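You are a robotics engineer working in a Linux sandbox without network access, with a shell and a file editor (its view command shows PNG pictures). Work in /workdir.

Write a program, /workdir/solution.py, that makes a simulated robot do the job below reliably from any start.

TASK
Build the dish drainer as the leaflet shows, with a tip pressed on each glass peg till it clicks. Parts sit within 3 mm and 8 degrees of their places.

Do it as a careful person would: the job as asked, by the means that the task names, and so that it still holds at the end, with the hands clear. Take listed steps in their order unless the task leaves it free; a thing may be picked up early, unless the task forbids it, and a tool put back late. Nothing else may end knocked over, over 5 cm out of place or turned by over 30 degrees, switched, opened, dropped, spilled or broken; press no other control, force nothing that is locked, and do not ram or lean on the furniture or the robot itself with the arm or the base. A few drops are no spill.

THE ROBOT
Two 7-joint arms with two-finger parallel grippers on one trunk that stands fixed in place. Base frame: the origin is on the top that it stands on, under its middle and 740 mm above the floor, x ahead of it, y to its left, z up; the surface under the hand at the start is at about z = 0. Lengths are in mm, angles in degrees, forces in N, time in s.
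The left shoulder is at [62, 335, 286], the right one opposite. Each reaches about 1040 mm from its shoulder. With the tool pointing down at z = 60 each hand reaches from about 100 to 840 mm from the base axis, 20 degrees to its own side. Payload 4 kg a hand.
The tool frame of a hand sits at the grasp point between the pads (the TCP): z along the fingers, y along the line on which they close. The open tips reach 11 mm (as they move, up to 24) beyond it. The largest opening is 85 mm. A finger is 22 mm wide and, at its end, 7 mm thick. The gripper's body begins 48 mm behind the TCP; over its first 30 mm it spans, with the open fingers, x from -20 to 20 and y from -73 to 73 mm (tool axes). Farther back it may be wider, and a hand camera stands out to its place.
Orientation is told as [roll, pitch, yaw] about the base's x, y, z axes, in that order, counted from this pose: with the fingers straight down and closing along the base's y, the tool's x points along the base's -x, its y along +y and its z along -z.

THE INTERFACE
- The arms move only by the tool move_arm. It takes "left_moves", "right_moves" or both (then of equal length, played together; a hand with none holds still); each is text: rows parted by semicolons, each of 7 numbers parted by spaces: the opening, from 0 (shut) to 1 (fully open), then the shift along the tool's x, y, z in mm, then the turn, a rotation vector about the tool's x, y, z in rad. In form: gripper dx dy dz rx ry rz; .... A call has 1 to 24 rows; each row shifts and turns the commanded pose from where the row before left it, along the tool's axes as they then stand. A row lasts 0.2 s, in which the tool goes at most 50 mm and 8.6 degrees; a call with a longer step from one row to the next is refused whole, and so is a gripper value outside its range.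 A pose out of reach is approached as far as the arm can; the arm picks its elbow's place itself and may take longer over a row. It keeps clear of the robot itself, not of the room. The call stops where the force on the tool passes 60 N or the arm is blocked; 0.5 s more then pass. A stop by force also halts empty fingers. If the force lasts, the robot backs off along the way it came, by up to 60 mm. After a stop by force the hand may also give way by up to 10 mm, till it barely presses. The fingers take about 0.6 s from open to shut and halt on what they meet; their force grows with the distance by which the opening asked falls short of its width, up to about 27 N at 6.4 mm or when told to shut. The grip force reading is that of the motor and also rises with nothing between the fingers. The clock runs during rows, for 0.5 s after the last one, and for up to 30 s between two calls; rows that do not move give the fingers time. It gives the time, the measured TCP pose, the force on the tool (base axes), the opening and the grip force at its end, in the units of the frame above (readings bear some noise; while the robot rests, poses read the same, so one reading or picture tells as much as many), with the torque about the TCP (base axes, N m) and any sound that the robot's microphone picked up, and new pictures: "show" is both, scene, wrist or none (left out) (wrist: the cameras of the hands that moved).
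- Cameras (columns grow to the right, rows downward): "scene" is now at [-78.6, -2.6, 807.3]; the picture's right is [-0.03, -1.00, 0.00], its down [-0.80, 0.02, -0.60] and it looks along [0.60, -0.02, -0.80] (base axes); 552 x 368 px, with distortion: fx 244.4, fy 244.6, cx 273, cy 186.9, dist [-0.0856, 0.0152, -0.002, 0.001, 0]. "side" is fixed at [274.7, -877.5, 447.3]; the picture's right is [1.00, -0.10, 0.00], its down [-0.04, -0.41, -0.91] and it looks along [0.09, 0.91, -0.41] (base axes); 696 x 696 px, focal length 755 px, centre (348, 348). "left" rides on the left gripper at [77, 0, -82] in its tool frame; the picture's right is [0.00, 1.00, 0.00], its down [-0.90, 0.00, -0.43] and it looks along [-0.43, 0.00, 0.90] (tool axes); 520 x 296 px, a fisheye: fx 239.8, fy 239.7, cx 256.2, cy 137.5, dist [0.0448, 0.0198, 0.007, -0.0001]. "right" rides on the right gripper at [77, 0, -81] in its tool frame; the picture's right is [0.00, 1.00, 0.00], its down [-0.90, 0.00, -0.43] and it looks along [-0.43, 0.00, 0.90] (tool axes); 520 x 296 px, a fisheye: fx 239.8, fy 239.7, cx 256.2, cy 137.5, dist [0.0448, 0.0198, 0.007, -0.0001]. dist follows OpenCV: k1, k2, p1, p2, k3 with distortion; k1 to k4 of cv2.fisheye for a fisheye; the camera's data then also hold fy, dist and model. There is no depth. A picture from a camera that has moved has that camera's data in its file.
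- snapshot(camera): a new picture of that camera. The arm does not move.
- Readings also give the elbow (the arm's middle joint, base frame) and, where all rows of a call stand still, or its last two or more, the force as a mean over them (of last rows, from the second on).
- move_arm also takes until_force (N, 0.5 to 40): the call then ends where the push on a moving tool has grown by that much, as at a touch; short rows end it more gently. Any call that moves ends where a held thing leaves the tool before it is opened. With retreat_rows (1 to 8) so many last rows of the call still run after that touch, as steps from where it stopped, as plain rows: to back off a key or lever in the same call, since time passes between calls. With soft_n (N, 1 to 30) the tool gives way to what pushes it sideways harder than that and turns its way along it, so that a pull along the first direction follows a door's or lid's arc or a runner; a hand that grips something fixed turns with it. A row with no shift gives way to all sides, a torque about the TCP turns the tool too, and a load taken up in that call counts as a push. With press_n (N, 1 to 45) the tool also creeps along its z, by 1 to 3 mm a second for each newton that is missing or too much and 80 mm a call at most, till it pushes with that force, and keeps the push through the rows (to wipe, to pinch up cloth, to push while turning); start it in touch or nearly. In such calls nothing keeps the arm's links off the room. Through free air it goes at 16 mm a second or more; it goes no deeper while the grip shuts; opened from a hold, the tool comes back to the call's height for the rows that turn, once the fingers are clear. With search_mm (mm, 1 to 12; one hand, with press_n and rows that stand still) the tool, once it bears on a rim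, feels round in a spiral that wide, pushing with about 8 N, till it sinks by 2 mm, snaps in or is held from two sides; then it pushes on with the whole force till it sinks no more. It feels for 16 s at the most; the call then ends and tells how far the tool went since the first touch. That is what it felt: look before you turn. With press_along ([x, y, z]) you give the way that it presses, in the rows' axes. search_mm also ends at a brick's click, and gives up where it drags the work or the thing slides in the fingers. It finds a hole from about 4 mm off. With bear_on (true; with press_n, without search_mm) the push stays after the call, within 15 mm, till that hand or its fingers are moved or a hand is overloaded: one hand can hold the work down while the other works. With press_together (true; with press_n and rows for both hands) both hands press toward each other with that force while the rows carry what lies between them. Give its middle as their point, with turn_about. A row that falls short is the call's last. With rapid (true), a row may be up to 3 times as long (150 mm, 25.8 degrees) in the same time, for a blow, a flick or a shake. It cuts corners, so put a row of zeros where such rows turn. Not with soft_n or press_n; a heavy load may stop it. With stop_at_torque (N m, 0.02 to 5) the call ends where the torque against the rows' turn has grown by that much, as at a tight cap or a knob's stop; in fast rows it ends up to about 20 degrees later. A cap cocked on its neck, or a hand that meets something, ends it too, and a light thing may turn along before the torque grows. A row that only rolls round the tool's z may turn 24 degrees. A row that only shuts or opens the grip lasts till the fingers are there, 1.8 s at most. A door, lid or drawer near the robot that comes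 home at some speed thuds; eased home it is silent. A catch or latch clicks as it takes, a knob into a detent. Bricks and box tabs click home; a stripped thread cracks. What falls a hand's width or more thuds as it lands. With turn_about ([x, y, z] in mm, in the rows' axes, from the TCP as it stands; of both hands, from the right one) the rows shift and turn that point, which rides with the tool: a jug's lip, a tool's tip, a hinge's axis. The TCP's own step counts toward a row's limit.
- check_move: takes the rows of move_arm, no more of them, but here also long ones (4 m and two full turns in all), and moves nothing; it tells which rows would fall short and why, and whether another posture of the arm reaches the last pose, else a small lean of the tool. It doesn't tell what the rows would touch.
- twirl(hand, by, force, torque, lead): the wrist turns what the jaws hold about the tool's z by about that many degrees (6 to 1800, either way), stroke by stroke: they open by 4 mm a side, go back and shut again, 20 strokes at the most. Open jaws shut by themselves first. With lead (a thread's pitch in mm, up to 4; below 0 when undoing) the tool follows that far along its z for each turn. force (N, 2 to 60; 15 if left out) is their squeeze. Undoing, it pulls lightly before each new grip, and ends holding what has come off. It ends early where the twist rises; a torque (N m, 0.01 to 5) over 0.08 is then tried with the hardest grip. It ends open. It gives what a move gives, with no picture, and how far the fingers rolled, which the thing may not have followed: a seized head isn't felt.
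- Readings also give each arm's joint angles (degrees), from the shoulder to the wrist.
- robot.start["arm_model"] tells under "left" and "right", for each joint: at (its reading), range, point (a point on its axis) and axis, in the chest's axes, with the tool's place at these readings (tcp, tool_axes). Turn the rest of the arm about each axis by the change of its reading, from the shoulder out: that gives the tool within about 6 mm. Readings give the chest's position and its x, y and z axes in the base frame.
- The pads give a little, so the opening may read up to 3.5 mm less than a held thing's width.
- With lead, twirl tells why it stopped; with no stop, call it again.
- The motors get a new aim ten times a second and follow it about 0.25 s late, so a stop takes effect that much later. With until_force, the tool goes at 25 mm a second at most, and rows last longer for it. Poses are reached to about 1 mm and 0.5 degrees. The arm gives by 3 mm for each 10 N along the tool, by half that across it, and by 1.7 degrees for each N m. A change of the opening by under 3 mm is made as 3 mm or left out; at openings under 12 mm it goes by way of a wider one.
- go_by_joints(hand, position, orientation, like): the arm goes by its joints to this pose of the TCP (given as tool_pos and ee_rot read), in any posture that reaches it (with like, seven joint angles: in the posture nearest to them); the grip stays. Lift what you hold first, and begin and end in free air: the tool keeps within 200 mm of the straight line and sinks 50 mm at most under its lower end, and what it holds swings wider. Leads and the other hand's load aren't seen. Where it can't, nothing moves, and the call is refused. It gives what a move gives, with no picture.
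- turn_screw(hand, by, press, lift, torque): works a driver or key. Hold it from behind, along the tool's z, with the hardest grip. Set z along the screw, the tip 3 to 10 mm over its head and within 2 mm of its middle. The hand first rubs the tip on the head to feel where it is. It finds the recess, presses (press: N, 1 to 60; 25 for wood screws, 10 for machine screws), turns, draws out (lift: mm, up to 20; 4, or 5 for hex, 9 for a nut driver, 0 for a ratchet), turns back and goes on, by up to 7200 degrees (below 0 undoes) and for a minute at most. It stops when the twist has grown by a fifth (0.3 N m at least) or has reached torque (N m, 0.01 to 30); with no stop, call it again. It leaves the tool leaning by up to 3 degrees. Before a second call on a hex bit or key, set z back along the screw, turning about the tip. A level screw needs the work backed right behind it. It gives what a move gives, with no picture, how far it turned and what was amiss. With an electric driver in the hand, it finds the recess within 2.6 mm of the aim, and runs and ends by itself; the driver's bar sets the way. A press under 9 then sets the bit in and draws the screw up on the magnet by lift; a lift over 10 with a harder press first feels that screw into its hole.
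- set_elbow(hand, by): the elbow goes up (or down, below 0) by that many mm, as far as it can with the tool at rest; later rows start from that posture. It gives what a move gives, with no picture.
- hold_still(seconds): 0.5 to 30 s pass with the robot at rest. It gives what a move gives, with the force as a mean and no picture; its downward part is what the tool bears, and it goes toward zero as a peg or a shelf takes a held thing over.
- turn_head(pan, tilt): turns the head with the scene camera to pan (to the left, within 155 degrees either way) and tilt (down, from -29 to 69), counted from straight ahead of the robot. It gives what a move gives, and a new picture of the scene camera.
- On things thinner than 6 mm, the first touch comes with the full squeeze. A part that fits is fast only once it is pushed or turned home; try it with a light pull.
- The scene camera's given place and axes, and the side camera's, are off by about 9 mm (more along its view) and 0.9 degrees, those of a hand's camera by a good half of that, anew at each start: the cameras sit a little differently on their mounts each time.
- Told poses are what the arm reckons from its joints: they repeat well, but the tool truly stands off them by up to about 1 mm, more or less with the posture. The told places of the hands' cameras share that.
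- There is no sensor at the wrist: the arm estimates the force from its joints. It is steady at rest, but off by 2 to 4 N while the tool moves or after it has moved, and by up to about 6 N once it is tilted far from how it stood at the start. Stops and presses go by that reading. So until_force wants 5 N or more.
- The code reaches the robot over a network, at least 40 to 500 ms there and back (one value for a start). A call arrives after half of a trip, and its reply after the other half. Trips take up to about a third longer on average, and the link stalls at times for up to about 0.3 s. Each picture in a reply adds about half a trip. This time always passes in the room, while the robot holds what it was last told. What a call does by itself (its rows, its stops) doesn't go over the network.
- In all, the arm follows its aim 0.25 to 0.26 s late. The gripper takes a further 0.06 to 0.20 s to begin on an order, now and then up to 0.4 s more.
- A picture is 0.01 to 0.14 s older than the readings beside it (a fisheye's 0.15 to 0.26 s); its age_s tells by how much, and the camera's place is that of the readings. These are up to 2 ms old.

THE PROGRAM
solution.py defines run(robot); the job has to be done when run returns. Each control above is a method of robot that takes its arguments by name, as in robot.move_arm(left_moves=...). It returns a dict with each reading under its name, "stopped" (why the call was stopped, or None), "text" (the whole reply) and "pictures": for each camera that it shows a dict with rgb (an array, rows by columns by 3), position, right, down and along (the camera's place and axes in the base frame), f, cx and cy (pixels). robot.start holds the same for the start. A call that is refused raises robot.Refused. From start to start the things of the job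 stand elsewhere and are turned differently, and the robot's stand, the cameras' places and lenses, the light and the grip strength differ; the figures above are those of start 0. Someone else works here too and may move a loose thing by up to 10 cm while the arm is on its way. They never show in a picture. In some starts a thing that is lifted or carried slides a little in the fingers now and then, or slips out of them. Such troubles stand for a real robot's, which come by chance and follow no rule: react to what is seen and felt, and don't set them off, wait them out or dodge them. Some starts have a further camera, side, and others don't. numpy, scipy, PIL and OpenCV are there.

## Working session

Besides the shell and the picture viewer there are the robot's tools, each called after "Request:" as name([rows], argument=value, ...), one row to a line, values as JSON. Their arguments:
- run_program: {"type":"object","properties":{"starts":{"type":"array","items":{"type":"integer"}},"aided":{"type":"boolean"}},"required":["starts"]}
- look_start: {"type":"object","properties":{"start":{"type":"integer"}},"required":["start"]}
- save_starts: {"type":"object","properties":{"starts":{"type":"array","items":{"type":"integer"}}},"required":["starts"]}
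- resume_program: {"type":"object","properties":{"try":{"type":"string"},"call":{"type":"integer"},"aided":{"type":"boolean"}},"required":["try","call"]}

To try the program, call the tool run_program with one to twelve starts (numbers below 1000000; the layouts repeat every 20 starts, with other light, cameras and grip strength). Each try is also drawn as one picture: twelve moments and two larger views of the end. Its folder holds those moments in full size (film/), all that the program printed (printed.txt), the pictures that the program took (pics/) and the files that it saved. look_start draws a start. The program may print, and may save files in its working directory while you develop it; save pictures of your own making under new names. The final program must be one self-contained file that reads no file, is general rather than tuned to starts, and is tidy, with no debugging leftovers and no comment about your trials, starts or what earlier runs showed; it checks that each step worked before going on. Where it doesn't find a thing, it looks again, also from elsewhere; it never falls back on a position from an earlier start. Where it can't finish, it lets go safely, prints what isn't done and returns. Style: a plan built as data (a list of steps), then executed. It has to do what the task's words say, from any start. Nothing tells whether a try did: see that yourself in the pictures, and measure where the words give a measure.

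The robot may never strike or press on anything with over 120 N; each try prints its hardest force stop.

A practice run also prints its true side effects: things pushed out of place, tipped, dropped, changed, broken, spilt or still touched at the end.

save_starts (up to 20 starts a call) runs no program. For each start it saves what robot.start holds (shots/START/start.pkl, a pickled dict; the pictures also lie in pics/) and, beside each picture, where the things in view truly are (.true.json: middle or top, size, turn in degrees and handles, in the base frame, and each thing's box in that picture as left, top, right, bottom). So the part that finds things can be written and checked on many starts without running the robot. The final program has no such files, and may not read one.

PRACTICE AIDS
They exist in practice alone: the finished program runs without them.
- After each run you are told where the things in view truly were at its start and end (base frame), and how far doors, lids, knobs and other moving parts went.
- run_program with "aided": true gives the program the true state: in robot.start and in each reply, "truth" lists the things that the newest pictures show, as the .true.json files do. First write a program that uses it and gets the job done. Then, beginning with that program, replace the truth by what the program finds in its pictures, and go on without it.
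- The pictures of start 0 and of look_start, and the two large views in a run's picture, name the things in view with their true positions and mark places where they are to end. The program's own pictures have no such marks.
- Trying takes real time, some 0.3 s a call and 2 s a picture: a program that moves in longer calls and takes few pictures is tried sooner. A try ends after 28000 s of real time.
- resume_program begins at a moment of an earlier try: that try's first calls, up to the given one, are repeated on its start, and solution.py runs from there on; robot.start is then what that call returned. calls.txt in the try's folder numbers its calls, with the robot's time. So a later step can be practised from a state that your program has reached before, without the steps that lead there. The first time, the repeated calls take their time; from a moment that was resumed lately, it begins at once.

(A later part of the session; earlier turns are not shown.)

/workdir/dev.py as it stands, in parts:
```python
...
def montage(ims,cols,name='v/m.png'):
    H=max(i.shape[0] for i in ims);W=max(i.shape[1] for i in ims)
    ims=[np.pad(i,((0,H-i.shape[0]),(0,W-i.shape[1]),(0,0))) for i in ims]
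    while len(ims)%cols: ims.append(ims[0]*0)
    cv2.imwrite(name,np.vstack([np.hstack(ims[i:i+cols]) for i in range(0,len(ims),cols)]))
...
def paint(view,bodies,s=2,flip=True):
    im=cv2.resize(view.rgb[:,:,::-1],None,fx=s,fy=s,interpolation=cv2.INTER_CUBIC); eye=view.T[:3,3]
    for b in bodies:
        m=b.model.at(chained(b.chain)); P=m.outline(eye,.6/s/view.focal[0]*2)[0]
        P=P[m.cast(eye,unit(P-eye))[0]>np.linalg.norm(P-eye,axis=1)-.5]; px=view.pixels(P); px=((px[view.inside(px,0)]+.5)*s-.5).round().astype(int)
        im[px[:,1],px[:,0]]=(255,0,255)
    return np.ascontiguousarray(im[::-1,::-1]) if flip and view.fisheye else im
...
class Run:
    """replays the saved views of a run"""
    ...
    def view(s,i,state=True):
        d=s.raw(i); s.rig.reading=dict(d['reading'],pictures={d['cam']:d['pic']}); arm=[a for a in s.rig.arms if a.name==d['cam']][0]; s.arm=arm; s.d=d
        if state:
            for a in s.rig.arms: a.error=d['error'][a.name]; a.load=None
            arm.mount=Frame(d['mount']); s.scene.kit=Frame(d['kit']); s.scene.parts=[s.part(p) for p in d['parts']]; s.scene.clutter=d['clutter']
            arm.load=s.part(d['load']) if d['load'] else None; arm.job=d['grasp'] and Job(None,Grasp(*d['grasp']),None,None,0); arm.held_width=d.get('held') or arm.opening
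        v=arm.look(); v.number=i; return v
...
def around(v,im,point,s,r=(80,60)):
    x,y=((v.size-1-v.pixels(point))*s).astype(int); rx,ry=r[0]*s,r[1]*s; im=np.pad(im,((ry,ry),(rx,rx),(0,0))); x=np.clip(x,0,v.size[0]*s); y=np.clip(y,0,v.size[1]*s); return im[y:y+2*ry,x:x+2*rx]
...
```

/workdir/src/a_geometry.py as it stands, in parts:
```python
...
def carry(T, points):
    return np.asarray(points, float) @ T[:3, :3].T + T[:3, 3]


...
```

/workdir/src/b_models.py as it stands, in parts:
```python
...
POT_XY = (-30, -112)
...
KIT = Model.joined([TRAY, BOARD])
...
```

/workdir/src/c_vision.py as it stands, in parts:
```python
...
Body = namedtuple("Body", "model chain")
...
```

View /workdir/v/m.png

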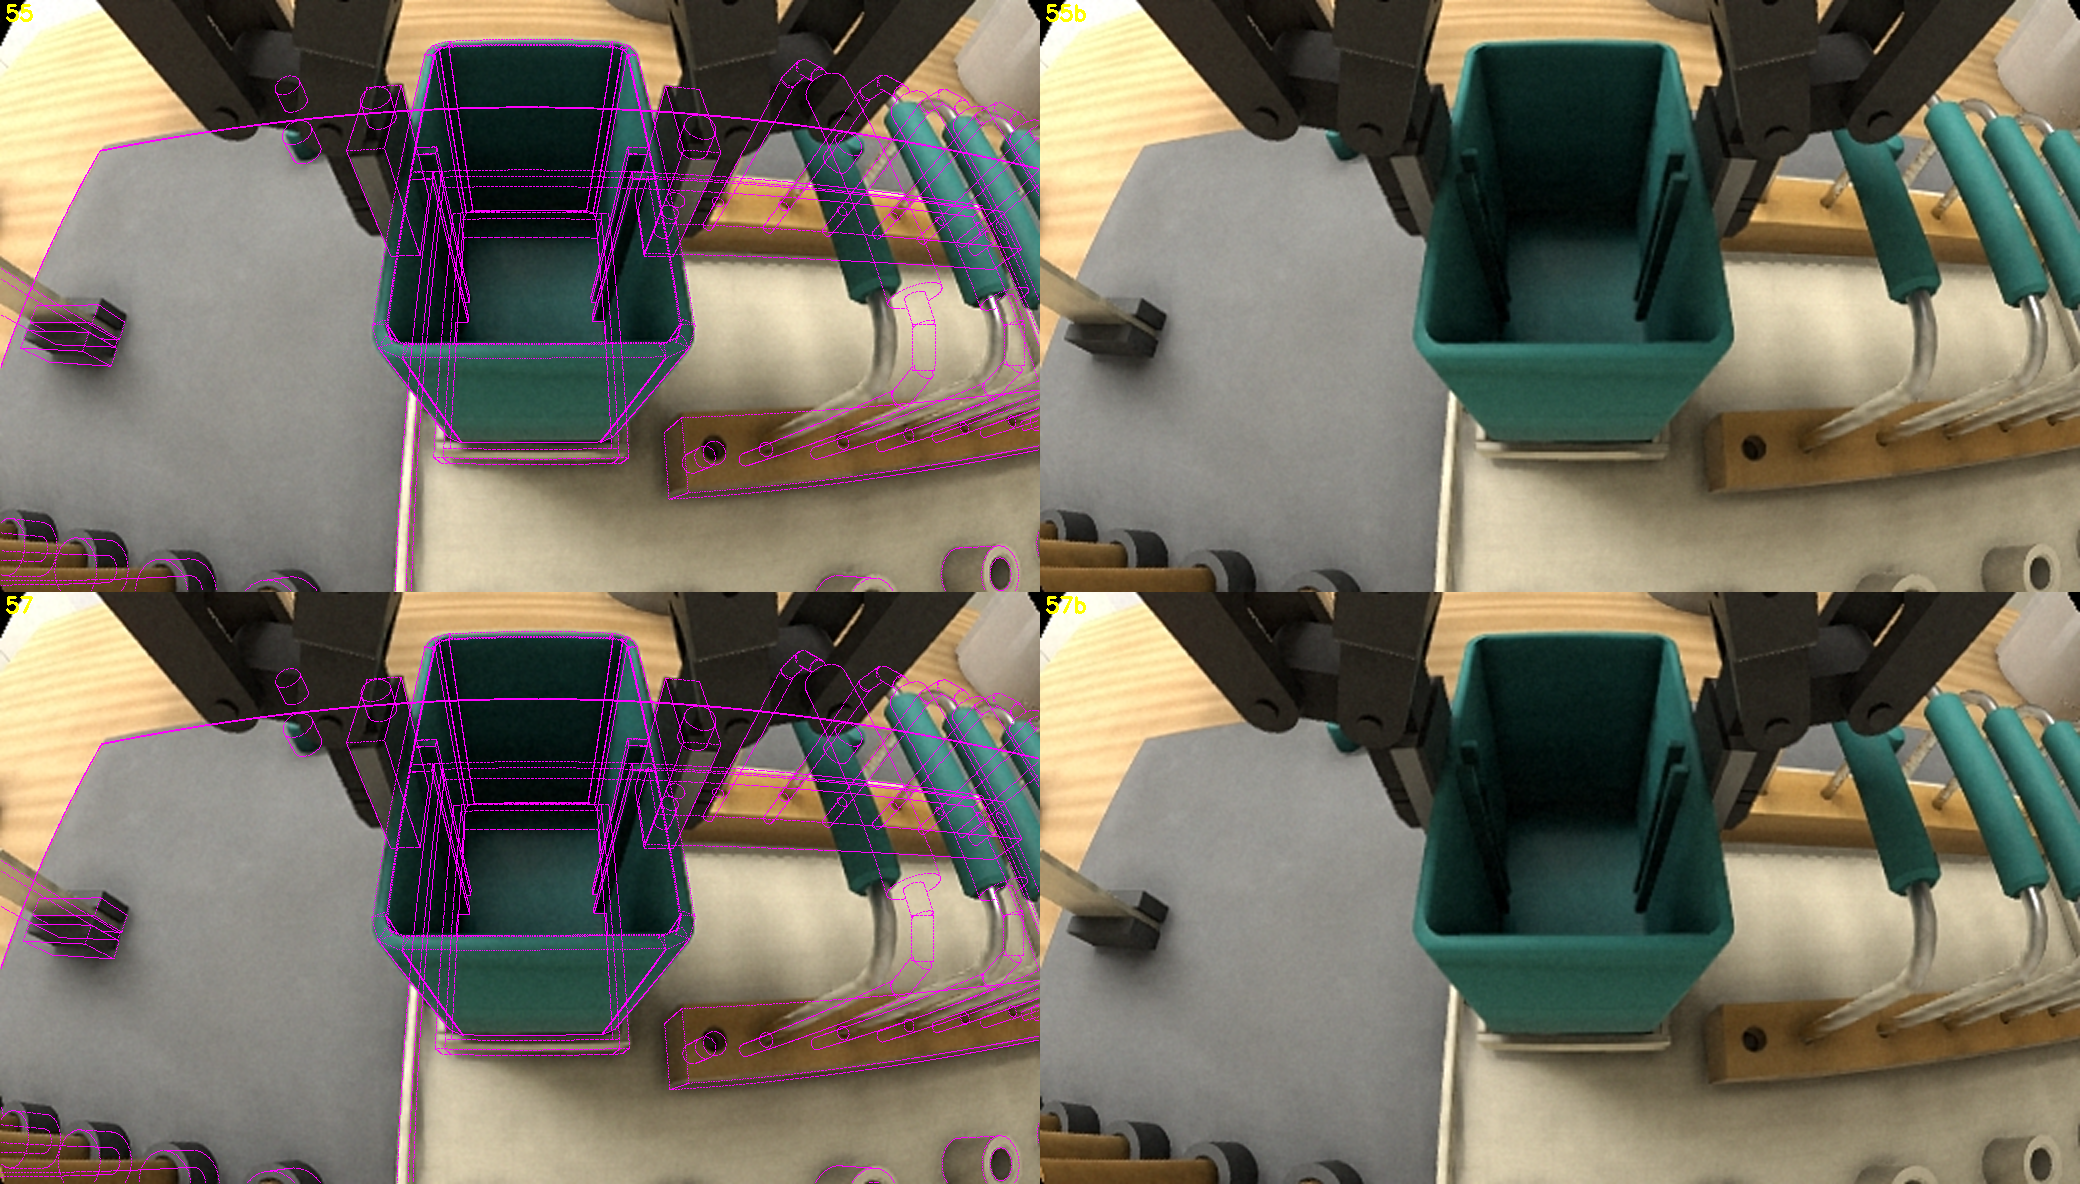

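```bash
cd /workdir && export OMP_NUM_THREADS=1 OPENBLAS_NUM_THREADS=1; cat dev.py | head -80; cat > t30.py <<'E'
from dev import *
ims=[]
for run,i in (('012_start22',55),('012_start28',56),('012_start25',53),('012_start25',54)):
    R=Run(run); v=R.view(i)
    for bare in (1,0):
        bodies=[] if bare else [Body(KIT,[R.scene.kit])]+[p.body for p in R.scene.parts]+v.robot[3:]
        p=carry(R.scene.kit.T,(POT_XY[0]+47,POT_XY[1],34))
        ims.append(np.ascontiguousarray(around(v,paint(v,bodies,7),p,7,(65,22))))
montage(ims,2)
E
python3 t30.py
```

```text
import pickle,sys,glob,time,json
for f in sorted(glob.glob('/workdir/src/[a-y]_*.py')): exec(compile(open(f).read(),f,'exec'))
np.set_printoptions(suppress=True,linewidth=200,precision=2)
def six(T): v=twist_of(T); return np.r_[v[:3],np.degrees(v[3:])].round(2)
def draw(groups,s=2,flip=True):
    v=groups[0].view; im=cv2.resize(v.rgb[:,:,::-1],None,fx=s,fy=s,interpolation=cv2.INTER_CUBIC)
    for e in groups:
        if e.view is not v: continue
        for p,ok in zip(v.pixels(e.points()),e.confirmed()):
            x,y=((p+.5)*s-.5).round().astype(int); im[max(y,0):y+2,max(x,0):x+2]=(0,255,0) if ok else (0,0,255)
    return np.ascontiguousarray(im[::-1,::-1]) if flip and v.fisheye else im
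def montage(ims,cols,name='v/m.png'):
    H=max(i.shape[0] for i in ims);W=max(i.shape[1] for i in ims)
    ims=[np.pad(i,((0,H-i.shape[0]),(0,W-i.shape[1]),(0,0))) for i in ims]
    while len(ims)%cols: ims.append(ims[0]*0)
    cv2.imwrite(name,np.vstack([np.hstack(ims[i:i+cols]) for i in range(0,len(ims),cols)]))
def byview(groups):
    d={}
    for e in groups: d.setdefault(id(e.view),[]).append(e)
    return list(d.values())
class FR:
    class Refused(Exception): pass
def fake(s):
    r=FR(); r.start=pickle.load(open(f'shots/{s}/start.pkl','rb')); return Rig(r)
def truth(s):
    return list({(t['name'],tuple(t['centre'])):t for f in glob.glob(f'shots/{s}/pics/*.true.json') for t in json.load(open(f))['things']}.values())
def paint(view,bodies,s=2,flip=True):
    im=cv2.resize(view.rgb[:,:,::-1],None,fx=s,fy=s,interpolation=cv2.INTER_CUBIC); eye=view.T[:3,3]
    for b in bodies:
        m=b.model.at(chained(b.chain)); P=m.outline(eye,.6/s/view.focal[0]*2)[0]
        P=P[m.cast(eye,unit(P-eye))[0]>np.linalg.norm(P-eye,axis=1)-.5]; px=view.pixels(P); px=((px[view.inside(px,0)]+.5)*s-.5).round().astype(int)
        im[px[:,1],px[:,0]]=(255,0,255)
    return np.ascontiguousarray(im[::-1,::-1]) if flip and view.fisheye else im
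def desc(p):
    T=p.T; return f"{p.kind.name.split()[-1]}{p.middle.round(1).tolist()} tilt{np.degrees(np.arccos(T[2,2].clip(-1,1))):.0f} yaw{np.degrees(np.arctan2(T[1,1],T[0,1]))-90:.0f} d{p.seen_from:.0f} L{p.lead:.2f}"
KN={k.name:k for k in KINDS}
class Run:
    """replays the saved views of a run"""
    def __init__(s,run):
        s.run=run if '/' in run else 'runs/'+run; r=FR(); r.start=pickle.load(open(s.run+'/start.pkl','rb')); s.rig=Rig(r); s.scene=Scene(s.rig); s.truth=r.start.get('truth')
        s.n=len(glob.glob(s.run+'/views/*.pkl')); s.mover=Mover(s.rig,s.scene); s.lookout=Lookout(s.rig,s.scene,s.mover)
        s.rig.call=lambda *a,**k:None
    def raw(s,i): return pickle.load(open(f'{s.run}/views/{i}.pkl','rb'))
    def part(s,p):
        ch=[]
        for T,E,sp in p['chain']: f=Frame(E); f.T=T; f.spread=sp; ch.append(f)
        q=Part(KN[p['kind']],ch,p['seen'],p['standing']); q.slot=p['slot'] and next(x for x in PLAN if x.name==p['slot']); q.home=p.get('home',True); q.lead=p.get('lead',q.lead); q.inspected=p.get('inspected',False); q.fast=p.get('fast',True); return q
    def view(s,i,state=True):
        d=s.raw(i); s.rig.reading=dict(d['reading'],pictures={d['cam']:d['pic']}); arm=[a for a in s.rig.arms if a.name==d['cam']][0]; s.arm=arm; s.d=d
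        if state:
            for a in s.rig.arms: a.error=d['error'][a.name]; a.load=None
            arm.mount=Frame(d['mount']); s.scene.kit=Frame(d['kit']); s.scene.parts=[s.part(p) for p in d['parts']]; s.scene.clutter=d['clutter']
            arm.load=s.part(d['load']) if d['load'] else None; arm.job=d['grasp'] and Job(None,Grasp(*d['grasp']),None,None,0); arm.held_width=d.get('held') or arm.opening
        v=arm.look(); v.number=i; return v
    def calibrated(s):
        try: kit,mounts,errors=pickle.load(open(s.run+'/cal.pkl','rb'))
        except FileNotFoundError:
            s.scene.kit=Frame(s.raw(0)['kit'])
            for k,arm in enumerate(s.rig.arms):
                vs=[s.view(i,False) for i in range(4*k,4*k+4)]; assert s.lookout.fit_camera(arm,vs,k==0)
            kit,mounts,errors=s.scene.kit.T,[a.mount.T for a in s.rig.arms],[a.error for a in s.rig.arms]; pickle.dump((kit,mounts,errors),open(s.run+'/cal.pkl','wb'))
        s.scene.kit=Frame(kit); s.scene.parts=s.scene.stocked()
        for a,m,e in zip(s.rig.arms,mounts,errors): a.mount=Frame(m); a.error=e
        return s
def tdesc(T): return ' '.join(f"{t['name'].split()[-1]}{[int(x) for x in t['centre']]}y{t['yaw']:.0f}t{t['tilt']}" for t in T if t['name'] not in('plate hoop','glass peg','pot divider'))
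def around(v,im,point,s,r=(80,60)):
    x,y=((v.size-1-v.pixels(point))*s).astype(int); rx,ry=r[0]*s,r[1]*s; im=np.pad(im,((ry,ry),(rx,rx),(0,0))); x=np.clip(x,0,v.size[0]*s); y=np.clip(y,0,v.size[1]*s); return im[y:y+2*ry,x:x+2*rx]
def near(R,kind,p): return min((q for q in R.scene.parts if q.kind is kind),key=lambda q:np.linalg.norm(q.middle-p))
```

View /workdir/v/m.png

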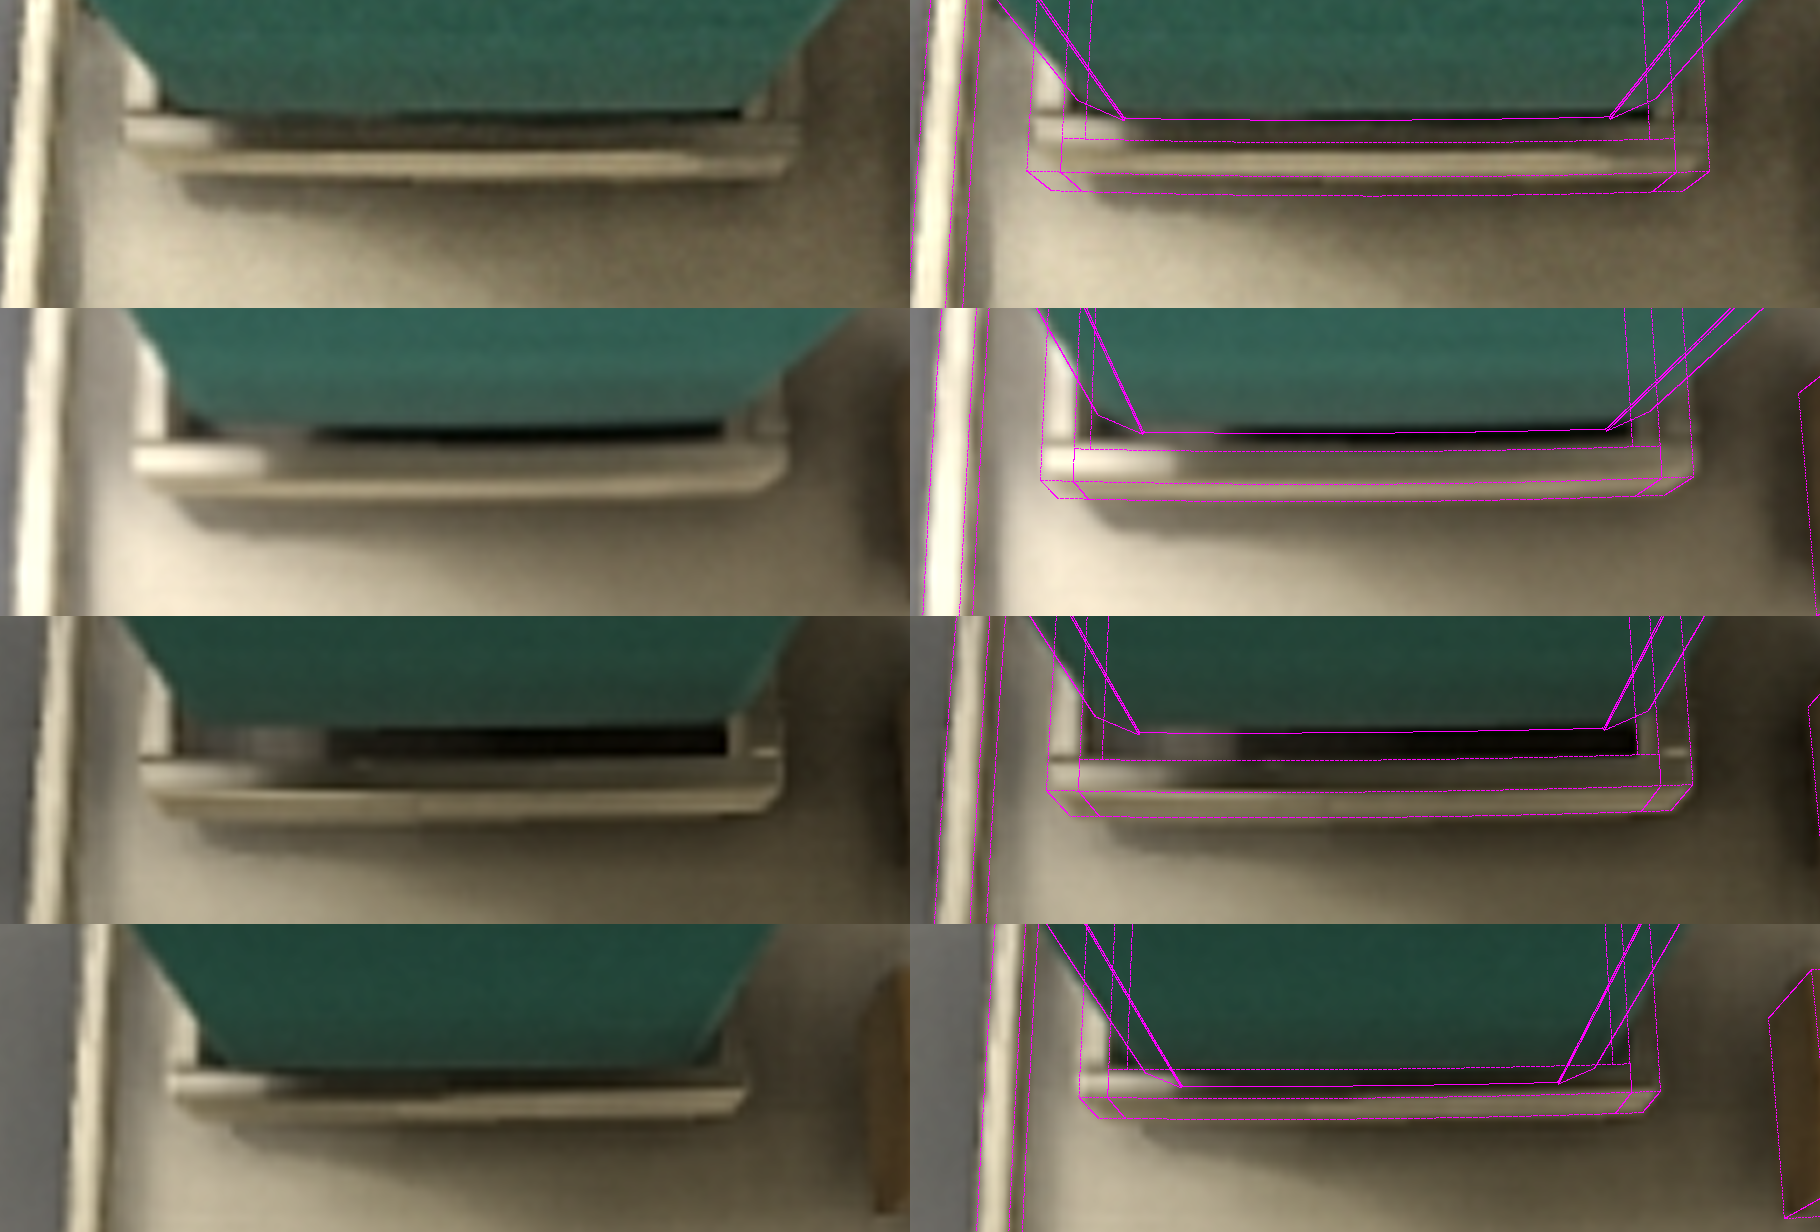

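```bash
cd /workdir && grep -n "search_mm" -r bak/*/*.py exp/*.py | cut -c1-220 | head; grep -l "search_mm" runs/*/replies.txt; for f in $(grep -l "search_mm" runs/*/replies.txt); do echo $f; grep -A25 "^--- .*search_mm" $f | grep -v "^left_\|^right_\|^chest\|^head\|joints allow" | grep -i "felt\|search\|sank\|sink\|gave\|went" | cut -c1-330 | head -8; done
```

```text
bak/src_b/i_handling.py:62:            arm.play([arm.row()] * 2, press_n=10, search_mm=3)
bak/src_c/i_handling.py:94:            arm.play([arm.row()] * 2, press_n=9, search_mm=3, press_along=(-goal[:3, 2] @ arm.T[:3, :3]).tolist())
bak/src_d/i_handling.py:94:            arm.play([arm.row()] * 2, press_n=9, search_mm=3, press_along=(-goal[:3, 2] @ arm.T[:3, :3]).tolist())
runs/010_start21/replies.txt
runs/010_start25/replies.txt
runs/010_start21/replies.txt
--- 129 move_arm {'right_moves': '0.00000 0.00000 0.00000 0.00000 0.00000 0.00000 0.00000; 0.0..', 'press_n': 9, 'search_mm': 3, 'press_along': '[-0.025626377734662913, -0.002366012848999913, 0.99966879052..'}
the right tool went since the first touch: [1.1, -1.0, -1.5]
--- 138 move_arm {'right_moves': '0.00000 0.00000 0.00000 0.00000 0.00000 0.00000 0.00000; 0.0..', 'press_n': 9, 'search_mm': 3, 'press_along': '[0.022821081880627116, -0.002060627468123646, 0.999737441549..'}
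the right tool went since the first touch: [-0.4, 1.2, -2.5]
runs/010_start25/replies.txt
--- 422 move_arm {'right_moves': '0.00000 0.00000 0.00000 0.00000 0.00000 0.00000 0.00000; 0.0..', 'press_n': 9, 'search_mm': 3, 'press_along': '[-0.022162260751627215, 0.0005082018000374012, 0.99975425777..'}
the right tool went since the first touch: [1.3, -1.4, -6.6]
stopped in row 2 (right hand): it sank and bears again, or is held from two sides; the commanded pose is now the measured one
--- 435 move_arm {'right_moves': '0.00000 0.00000 0.00000 0.00000 0.00000 0.00000 0.00000; 0.0..', 'press_n': 9, 'search_mm': 3, 'press_along': '[0.05843051722023953, 0.0007228783078650488, 0.9982912160809..'}
the right tool went since the first touch: [-3.5, -2.1, -12.7]
stopped in row 2 (right hand): it sank and bears again, or is held from two sides; the commanded pose is now the measured one
--- 508 move_arm {'right_moves': '0.00000 0.00000 0.00000 0.00000 0.00000 0.00000 0.00000; 0.0..', 'press_n': 9, 'search_mm': 3, 'press_along': '[-0.010855673953431299, 0.003208789162130224, 0.999935926954..'}
the right tool went since the first touch: [1.3, 0.8, 0.1]
```

```bash
cd /workdir && cat src/c_vision.py
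```

```text
# ---------------------------------------------------------------- pictures and model fitting


class Frame:
    """A pose that is being estimated, with what was expected of it (spreads in mm and degrees, own axes)."""

    def __init__(self, T, mm=1.0, degrees=1.0):
        self.T, self.expected = T.copy(), T.copy()
        self.spread = np.r_[np.ones(3) * mm, np.radians(np.ones(3) * degrees)]


def chained(frames):
    T = np.eye(4)
    for frame in frames:
        T = T @ frame.T
    return T


Body = namedtuple("Body", "model chain")


class View:
    """A picture with its lens. The chain leads from the base to the camera; robot: the bodies of it in view."""

    def __init__(self, picture, chain, robot):
        self.chain, self.robot = chain, robot
        self.rgb = np.ascontiguousarray(picture["rgb"])
        self.smooth = cv2.GaussianBlur(self.rgb.astype(np.float32), (0, 0), 0.6)
        self.focal = np.array([picture["f"], picture.get("fy", picture["f"])])
        self.middle = np.array([picture["cx"], picture["cy"]])
        self.dist = np.array(picture.get("dist", np.zeros(5)), float)
        self.fisheye = picture.get("model") == "fisheye"
        self.size = np.array(self.rgb.shape[1::-1])

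    @property
    def T(self):
        return chained(self.chain)

    def bent(self, xy):
        """The lens's distortion of ideal picture coordinates."""
        r2, k = (xy ** 2).sum(-1, keepdims=True), self.dist
        if self.fisheye:
            return xy * (1 + r2 * (k[0] + r2 * (k[1] + r2 * (k[2] + r2 * k[3]))))
        r2 = np.minimum(r2, 3.0)
        return (xy * (1 + r2 * (k[0] + r2 * (k[1] + r2 * k[4])))
                + 2 * xy * (xy * k[[3, 2]]).sum(-1, keepdims=True) + r2 * k[[3, 2]])

    def pixels(self, points):
        p = carry(inverse(self.T), points)
        if self.fisheye:
            off = np.linalg.norm(p[..., :2], axis=-1, keepdims=True) + 1e-9
            xy = p[..., :2] / off * np.arctan2(off, p[..., 2:])
        else:
            xy = p[..., :2] / np.maximum(p[..., 2:], 1e-3)
        return self.bent(xy) * self.focal + self.middle

    def rays(self, pixels):
        target = (np.asarray(pixels, float) - self.middle) / self.focal
        xy = target.copy()
        for _ in range(12):
            xy += 0.8 * (target - self.bent(xy))
        if self.fisheye:
            angle = np.linalg.norm(xy, axis=-1, keepdims=True) + 1e-9
            local = np.concatenate([xy * np.sin(angle) / angle, np.cos(angle)], -1)
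        else:
            local = unit(np.concatenate([xy, np.ones_like(xy[..., :1])], -1))
        return local @ self.T[:3, :3].T

    def on_level(self, pixels, z):
        """Where the rays through these pixels meet a level plane."""
        rays, eye = self.rays(pixels), self.T[:3, 3]
        return eye + rays * (z - eye[2]) / np.minimum(rays[..., 2:], -1e-3)

    def inside(self, pixels, margin=3):
        return ((pixels >= margin) & (pixels <= self.size - 1 - margin)).all(-1)

    def colours(self, pixels):
        flat = pixels.reshape(-1, 2).astype(np.float32)
        flat = np.pad(flat, ((0, 256 - len(flat) % 256), (0, 0))).reshape(-1, 256, 2)
        found = cv2.remap(self.smooth, flat, None, cv2.INTER_CUBIC, borderMode=cv2.BORDER_REPLICATE)
        return found.reshape(-1, 3)[:pixels.size // 2].reshape(*pixels.shape[:-1], 3)


def placed(bodies):
    return Model.joined([body.model.at(chained(body.chain)) for body in bodies])


def expected_colours(scene, eye, rays):
    _, index, normal = scene.cast(eye, rays)
    colour = np.where(index[:, None] < 0, np.nan, scene.colour[index])
    return colour * (0.68 + 0.32 * normal[:, 2:].clip(0, 1))


# Shadows make brightness a poor guide, so colours are compared with most of it taken out.
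SHADING = np.eye(3) - 0.65 / 3


class Edges:
    """The edges that a body should show in a view, each with the change of colour across it."""

    def __init__(self, view, body, scene, spacing=3.0):
        self.view, self.body = view, body
        T, eye = chained(body.chain), view.T[:3, 3]
        points, tangents = body.model.at(T).outline(eye, spacing / view.focal[0])
        pixels = view.pixels(points)
        keep = view.inside(pixels)
        points, tangents, pixels = points[keep], tangents[keep], pixels[keep]
        keep = scene.cast(eye, unit(points - eye))[0] > np.linalg.norm(points - eye, axis=1) - 0.5
        points, tangents, pixels = points[keep], tangents[keep], pixels[keep]
        normals = unit(view.pixels(points + 0.1 * tangents) - pixels)[:, ::-1] * (1, -1)
        sides = view.rays(np.vstack([pixels + d * normals for d in (-1.8, -0.4, 0.4, 1.8)]))
        colours = expected_colours(scene, eye, sides).reshape(4, -1, 3)
        step, wide_step = colours[2] - colours[1], colours[3] - colours[0]
        keep = (np.linalg.norm(step, axis=1) > 28) & ((unit(step) * wide_step).sum(1) > 22)
        self.local = carry(inverse(T), points[keep])
        self.normals, self.change = normals[keep], unit(step[keep] @ SHADING)
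        self.found, self.weight = pixels[keep], np.zeros(keep.sum())

    def points(self):
        return carry(chained(self.body.chain), self.local)

    def search(self, reach):
        """Finds each edge in the picture, within so many pixels of its expected place."""
        pixels = self.view.pixels(self.points())
        offsets = np.arange(-reach - 1, reach + 1.01, 0.5)
        profile = self.view.colours(pixels[:, None] + offsets[:, None] * self.normals[:, None])
        slope = (profile[:, 2:] - profile[:, :-2]) @ SHADING
        fitting = np.einsum("nkc,nc->nk", slope, self.change)
        fitting *= fitting > 0.45 * np.linalg.norm(slope, axis=2)
        before, middle, after = fitting[:, :-2], fitting[:, 1:-1], fitting[:, 2:]
        offsets = offsets[2:-2]
        peaks = middle * ((middle >= before) & (middle > after))
        k = (np.sqrt(peaks) * np.exp(-0.5 * (offsets / reach) ** 2)).argmax(1)
        row = np.arange(len(k))
        bend = before[row, k] - 2 * middle[row, k] + after[row, k] - 1e-6
        fine = (0.25 * (before[row, k] - after[row, k]) / bend).clip(-0.25, 0.25)
        self.found = pixels + (offsets[k] + fine)[:, None] * self.normals
        self.weight = ((peaks[row, k] - 1) / 4).clip(0, 1)

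    def errors(self):
        return ((self.view.pixels(self.points()) - self.found) * self.normals).sum(1)

    def slopes(self, free):
        """How each error changes with each free frame's six numbers."""
        points = self.points()
        moved = self.view.pixels(points[:, None] + 0.01 * np.eye(3)) - self.view.pixels(points)[:, None]
        by_point = np.einsum("nkp,np->nk", moved, self.normals) / 0.01
        result = np.zeros((len(points), len(free), 6))
        for chain, sign in ((self.body.chain, 1), (self.view.chain, -1)):
            for depth, frame in enumerate(chain):
                if frame in free:
                    T = chained(chain[:depth + 1])
                    result[:, free.index(frame)] += sign * np.hstack(
                        [by_point @ T[:3, :3], np.cross(points - T[:3, 3], by_point) @ T[:3, :3]])
        return result.reshape(len(points), 6 * len(free))

    def confirmed(self, within=1.0):
        return (self.weight > 0.15) & (abs(self.errors()) < within)


Sight = namedtuple("Sight", "view bodies others")
EDGE_NOISE = 0.7


def fit(sights, free, reaches=(6, 3, 2), spacing=3.0):
    """Moves the free frames till the bodies' edges lie on those in the pictures. Returns the edges."""
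    precision = np.concatenate([1 / frame.spread ** 2 for frame in free])
    for reach in reaches:
        groups = []
        for sight in sights:
            scene = placed(sight.bodies + sight.others)
            groups += [Edges(sight.view, body, scene, spacing) for body in sight.bodies]
        for edges in groups:
            edges.search(reach)
        slopes = np.vstack([edges.slopes(free) for edges in groups])
        errors = np.concatenate([edges.errors() for edges in groups])
        weight = np.concatenate([edges.weight for edges in groups]) / EDGE_NOISE ** 2
        strayed = np.concatenate([twist_of(inverse(frame.expected) @ frame.T) for frame in free])
        step = np.zeros(len(precision))
        for scale in np.geomspace(reach / 2, max(0.45, reach / 6), 6):
            trust = weight / (1 + ((errors + slopes @ step) / scale) ** 2)
            step = -np.linalg.solve(slopes.T @ (slopes * trust[:, None]) + np.diag(precision),
                                    slopes.T @ (trust * errors) + precision * strayed)
        for frame, twist in zip(free, step.reshape(-1, 6)):
            frame.T = frame.T @ from_twist(twist)
    return groups


def agreement(groups, within=1.0):
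    """The share of the expected edges that the pictures confirm."""
    confirmed = np.concatenate([edges.confirmed(within) for edges in groups])
    return confirmed.sum() / max(len(confirmed), 12)
```

```bash
cd /workdir && sed -n 1,260p src/e_scene.py
```

```text
# ---------------------------------------------------------------- what is where

SKY = np.array([0, 0, 1e5])
CLOSE, IN_RANGE, IN_SIGHT = 230.0, 400.0, 560.0
PRESENT, CLEAR_LEAD = 0.5, 0.25
Hint = namedtuple("Hint", "spot colour weight")


def hinged(T, about, mm, degrees):
    """A chain of frames for a pose, whose first frame is free about another pose."""
    return [Frame(about, mm, degrees), Frame(inverse(about) @ T)]


def ground_under(points, solids):
    """The height of the topmost solid at each point's place."""
    rays = unit(points * (1, 1, 0) - SKY)
    return (SKY[2] + solids.cast(SKY, rays)[0] * rays[:, 2]).clip(0, 130)


def settled(kind, rest, T, solids):
    """The pose in which a part comes to lie on the solids near this one, on that side, leaning if it must."""
    middle, heading = carry(T, kind.middle), T[:3, :3] @ rest[0, :3]
    T = pose(middle, axes_along(Z, heading)) @ rest
    points = carry(T, kind.hull) - middle
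    core = carry(T, kind.hull.clip(kind.hull.min(0) + 2.5, kind.hull.max(0) - 2.5))
    need = ground_under(core, solids) - (points + middle)[:, 2]
    lean = (-0.3, 0.3) if kind.size > 50 else (0, 0)
    lift, a, b = linprog([1, 0, 0], -np.column_stack([np.ones(len(points)), points[:, :2]]), -need,
                         bounds=[(None, None), lean, lean]).x
    return shift(*middle + lift * Z) @ from_twist([0, 0, 0, b, -a, 0]) @ shift(*-middle) @ T


def level_grid(xs, ys, z, step):
    return np.stack(np.meshgrid(np.arange(*xs, step), np.arange(*ys, step), [z], indexing="ij"), -1)[:, :, 0] * 1.0


def match_kit(view, hiding, step=6):
    """The kit's rough pose from its look from above, and how well that matches."""
    def signs(rgb):
        rgb = rgb + 8.0
        return np.float32(np.stack([2 * np.log(rgb[..., 2] / rgb[..., 0]).clip(-0.7, 0.3),
                                    np.log(rgb.mean(-1)).clip(4.3, 6)], -1))

    spots = level_grid((-210, 150), (-460, 460), TRAY_FLOOR, step)
    pattern = signs(expected_colours(Model.joined([KIT, TABLE]), SKY, unit(spots - SKY).reshape(-1, 3)))
    pattern = ((pattern - pattern.mean(0)) / pattern.std(0)).reshape(*spots.shape[:2], 2)
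    area, eye = level_grid((-300, 1000), (-1000, 1000), TRAY_FLOOR, step), view.T[:3, 3]
    pixels = view.pixels(area)
    shown = view.inside(pixels) & (hiding.cast(eye, unit(area - eye).reshape(-1, 3))[1] < 0).reshape(area.shape[:2])
    seen = signs(view.colours(pixels))
    seen = np.float32((seen - seen[shown].mean(0)) / seen[shown].std(0) * shown[..., None])
    found = []
    for yaw in range(-45, 46, 3):
        cells = np.float32((carry(turn(Z, yaw), area) - area[0, 0]) / step)
        scores = cv2.matchTemplate(cv2.remap(seen, cells[..., 1], cells[..., 0], cv2.INTER_LINEAR), pattern, cv2.TM_CCORR)
        place = area[np.unravel_index(scores.argmax(), scores.shape)] - spots[0, 0]
        found.append((scores.max(), turn(Z, yaw) @ shift(*place)))
    return max(found, key=lambda pair: pair[0])[1]


class Part:
    """One part. Its chain ends in its pose, and the first frame tells how freely that may be set right.
    Its lead tells by how much this pose has beaten others in the views so far."""

    def __init__(self, kind, chain, seen_from=0.0, standing=False, slot=None):
        self.kind, self.chain, self.seen_from, self.standing, self.slot = kind, chain, seen_from, standing, slot
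        self.lead, self.inspected, self.fast, self.home = float(standing), False, False, False

    @classmethod
    def lying(cls, kind, T, seen_from=np.inf, play=1):
        lean = 0.5 * play
        return cls(kind, hinged(T, shift(*carry(T, kind.middle)), (8, 8, 0.3 * play), (lean, lean, 15)), seen_from)

    @classmethod
    def in_stand(cls, kind, T):
        degrees = {PEG: (1, 1, 0.1), HOOP: (2.5, 0.3, 0.5), DIVIDER: (0.4, 2, 1.5)}[kind]
        return cls(kind, hinged(T, T, (1.5, 1.5, 0.3), degrees), standing=True)

    @classmethod
    def in_slot(cls, slot, T, play=0.2):
        degrees = {PEG: 1, TIP: 1.5, HOOP: (2.5, 0.3, 0.3), DIVIDER: (0.5, 1.5, 1)}.get(slot.kind, 0.3)
        aside = 2 if slot.clicks else 0.5
        return cls(slot.kind, hinged(T, T, (aside, aside, play), np.multiply(degrees, max(play / 2, 1))), standing=True, slot=slot)

    @classmethod
    def held(cls, kind, T, grasp, play=1):
        """A part between the fingers; its chain starts at the tool."""
        pinch = shift(z=finger_end(grasp.width) - 10)
        return cls(kind, hinged(T, pinch, (1.2 * play, 0.3, 0.7 * play), (grasp.play, 1.5 * play, 0.5)))

    @property
    def T(self):
        return chained(self.chain)

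    @property
    def middle(self):
        return carry(self.T, self.kind.middle)

    @property
    def body(self):
        return Body(self.kind.model, self.chain)

    def lies_at(self, T, mm, degrees):
        return (np.linalg.norm(self.middle - carry(T, self.kind.middle)) < mm
                and gap_between(self.kind.nearest(self.T, T), T)[1] < degrees)


class Scene:
    """The kit, the parts, and whatever else was seen on the table."""

    def __init__(self, rig):
        self.rig, self.kit, self.parts = rig, None, []
        self.clutter, self.hints, self.misses, self.lost_near = np.zeros((0, 4)), [], [], None

    def forget(self, part):
        self.parts.remove(part)
        self.lost_near = part.middle

    def loose(self, kind=None):
        return [part for part in self.parts if part.slot is None and kind in (None, part.kind)]

    def missing(self):
        """The kinds of which not all parts are accounted for."""
        known = [part.kind for part in self.parts + [arm.load for arm in self.rig.arms if arm.load]]
        return [kind for kind in KINDS if known.count(kind) < kind.count]

    def stocked(self, kinds=KINDS):
        """The parts that come in stands, as they are when none has been taken."""
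        return [Part.in_stand(kind, self.kit.T @ shift(*xy, MAT_TOP)) for kind in kinds for xy in STANDS.get(kind, ())]

    def vacant(self, parts):
        """Those of these parts in whose place none stands yet."""
        return [part for part in parts
                if not any(other.kind is part.kind and other.lies_at(part.T, 15, 30) for other in self.parts)]

    def niches(self, kind):
        """A part of this kind for each vacant stand or slot that it may have dropped into."""
        return self.vacant(self.stocked([kind]) + [Part.in_slot(slot, self.goal(slot), 3) for slot in PLAN
                                                   if slot.kind is kind and all(map(self.fitted, slot.hosts))])

    def supports(self, without=()):
        """What a part can lie on."""
        return Model.joined([KIT.at(self.kit.T), TABLE.at(self.kit.T)] + [
            part.kind.model.at(part.T) for part in self.parts if part.slot and part not in without])

    def obstacles(self, without=(), apart_from=None):
        return Model.joined(
            [KIT.at(self.kit.T), TABLE.at(self.kit.T), ROOM.at(self.kit.T), TRUNK]
            + ([as_solids(self.clutter)] if len(self.clutter) else [])
            + [arm.kin.column() for arm in self.rig.arms if arm is not apart_from]
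            + [part.kind.model.at(part.T) for part in self.parts if part not in without])

    def sight(self, view, bodies):
        """These bodies in a view, with all else that it shows."""
        others = [Body(model, [self.kit]) for model in (TRAY, BOARD, TABLE, ROOM)] + [Body(TRUNK, [])]
        others += [part.body for part in self.parts] + view.robot
        return Sight(view, bodies, [other for other in others if not any(
            other.model is body.model and other.chain[-1:] == body.chain[-1:] for body in bodies)])

    def refine(self, part, views, reaches=(5, 3, 2)):
        return fit([self.sight(view, [part.body]) for view in views], part.chain[:1], reaches, 2.0)

    def locate(self, view, hosts=()):
        """Sets right where a view was taken from, by the tray, and how these parts stand in it."""
        bodies = [Body(TRAY, [self.kit])] + [host.body for host in hosts]
        fit([self.sight(view, bodies)], view.chain[:1] + [host.chain[0] for host in hosts], (6, 3, 2), 2.0)

    def shown(self, view, part, points):
        """Which of these points of a part nothing else hides from a view."""
        eye = view.T[:3, 3]
        distance = placed(self.sight(view, [part.body]).others).cast(eye, unit(points - eye))[0]
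        return view.inside(view.pixels(points), 1) & (distance > np.linalg.norm(points - eye, axis=1) - 4)

    def visible(self, view, part):
        return self.shown(view, part, carry(part.T, part.kind.hull)).mean()

    def check_pot(self, view):
        """Gives up the pot's place if a view, however far or partial, shows other colours there."""
        for part in self.loose(POT):
            points = part.middle + 0.65 * (carry(part.T, POT.skin[:, :3]) - part.middle)
            red, green, _ = view.colours(view.pixels(points)).T
            if np.mean(self.shown(view, part, points) & (green + 3 < 1.05 * red)) > 0.22:
                self.forget(part)

    def misfit(self, part, views):
        """How far, in mm and degrees, the views show a part to be from its seat; None if they do not show it."""
        goal = self.goal(part.slot)
        for start in (part.T, goal @ shift(z=part.slot.depth / 2), goal @ shift(z=part.slot.depth)):
            trial = Part.in_slot(part.slot, start, 4)
            trial.chain[-1] = part.chain[-1]
            if agreement(self.refine(trial, views), 1.2) > PRESENT:
                part.chain[0] = trial.chain[0]
                off = twist_of(inverse(goal) @ part.kind.nearest(part.T, goal))
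                return carry(from_twist(off), part.kind.foot)[:, 2].max(), np.degrees(np.hypot(*off[3:5]))
        return None

    def confirm(self, part, view, least=PRESENT):
        """Fits a part to the view if that shows it where it is thought to be."""
        before = part.chain[0].T
        if agreement(self.refine(part, [view]), 1.2) > least:
            return True
        part.chain[0].T = before
        return False

    def fitted(self, name):
        return next((part for part in self.parts if part.slot and part.slot.name == name), None)

    def goal(self, slot):
        """Where a slot's part belongs, going by the tray and by the parts that take it."""
        T = self.kit.T @ slot.place
        if not slot.hosts:
            return T
        hosts, points = [self.fitted(name) for name in slot.hosts], carry(T, slot.kind.hull)
        due = [self.kit.T @ host.slot.place for host in hosts]
        moved = np.array([carry(host.kind.nearest(host.T, D) @ inverse(D), points) for host, D in zip(hosts, due)])
        nearest = np.argmin([host.kind.model.at(D).clearance(points) for host, D in zip(hosts, due)], 0)
        moved = moved[nearest, np.arange(len(points))]
        spin = Rotation.align_vectors(moved - moved.mean(0), points - points.mean(0))[0].as_matrix()
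        return pose(moved.mean(0), spin) @ shift(*-points.mean(0)) @ T

    def update(self, view, study=None):
        """Checks the parts that lie about against a view, and finds missing ones. Doubtful ones are studied afresh."""
        self.check_pot(view)
        for part in self.loose():
            distance, before = np.linalg.norm(part.middle - view.T[:3, 3]), part.chain[0].T
            if part is not study and (part.standing or distance > IN_RANGE or self.visible(view, part) < 0.75):
                continue
            if not self.confirm(part, view):
                self.forget(part)
            elif not part.standing and (part is study or part.lead < CLEAR_LEAD and distance < CLOSE):
                self.restudy(part, view)
            elif distance > part.seen_from > 0:
                part.chain[0].T = before
        for kind in self.missing():
            for part in self.niches(kind):
                if (kind in self.missing() and np.linalg.norm(part.middle - view.T[:3, 3]) < IN_RANGE
                        and self.visible(view, part) > 0.45 and self.confirm(part, view, 0.65)):
                    self.parts.append(part)
        if self.missing():
            self.discover(view)

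    def restudy(self, part, view):
        """Weighs a part's pose against the other ways in which it might lie there."""
        self.parts.remove(part)
        ground = Ground(view, placed(self.sight(view, []).others))
        evidence = ground.evidence(part.kind.colour)
        around = cv2.dilate(np.uint8(ground.silhouette(part.kind, part.T)), np.ones((21, 21)))
        patch = ground.largest_patch(evidence * around)[0]
        part.seen_from = np.linalg.norm(part.middle - view.T[:3, 3])
        self.parts.append(patch is not None and self.explain(Matcher(ground, evidence, patch), [part.kind], part) or part)

    def discover(self, view):
        """Adds the parts that explain the view's stray patches of colour; notes patches that want a better look."""
        ground = Ground(view, placed(self.sight(view, []).others))
        self.note_clutter(ground)
        for colour in (TEAL, BAMBOO, CREAM):
            evidence = ground.evidence(colour)
            for _ in range(8 if colour == TEAL else 4):
                kinds = [kind for kind in self.missing() if kind.colour == colour]
                patch, area, spot = ground.largest_patch(evidence) if kinds else (None, 0, None)
```

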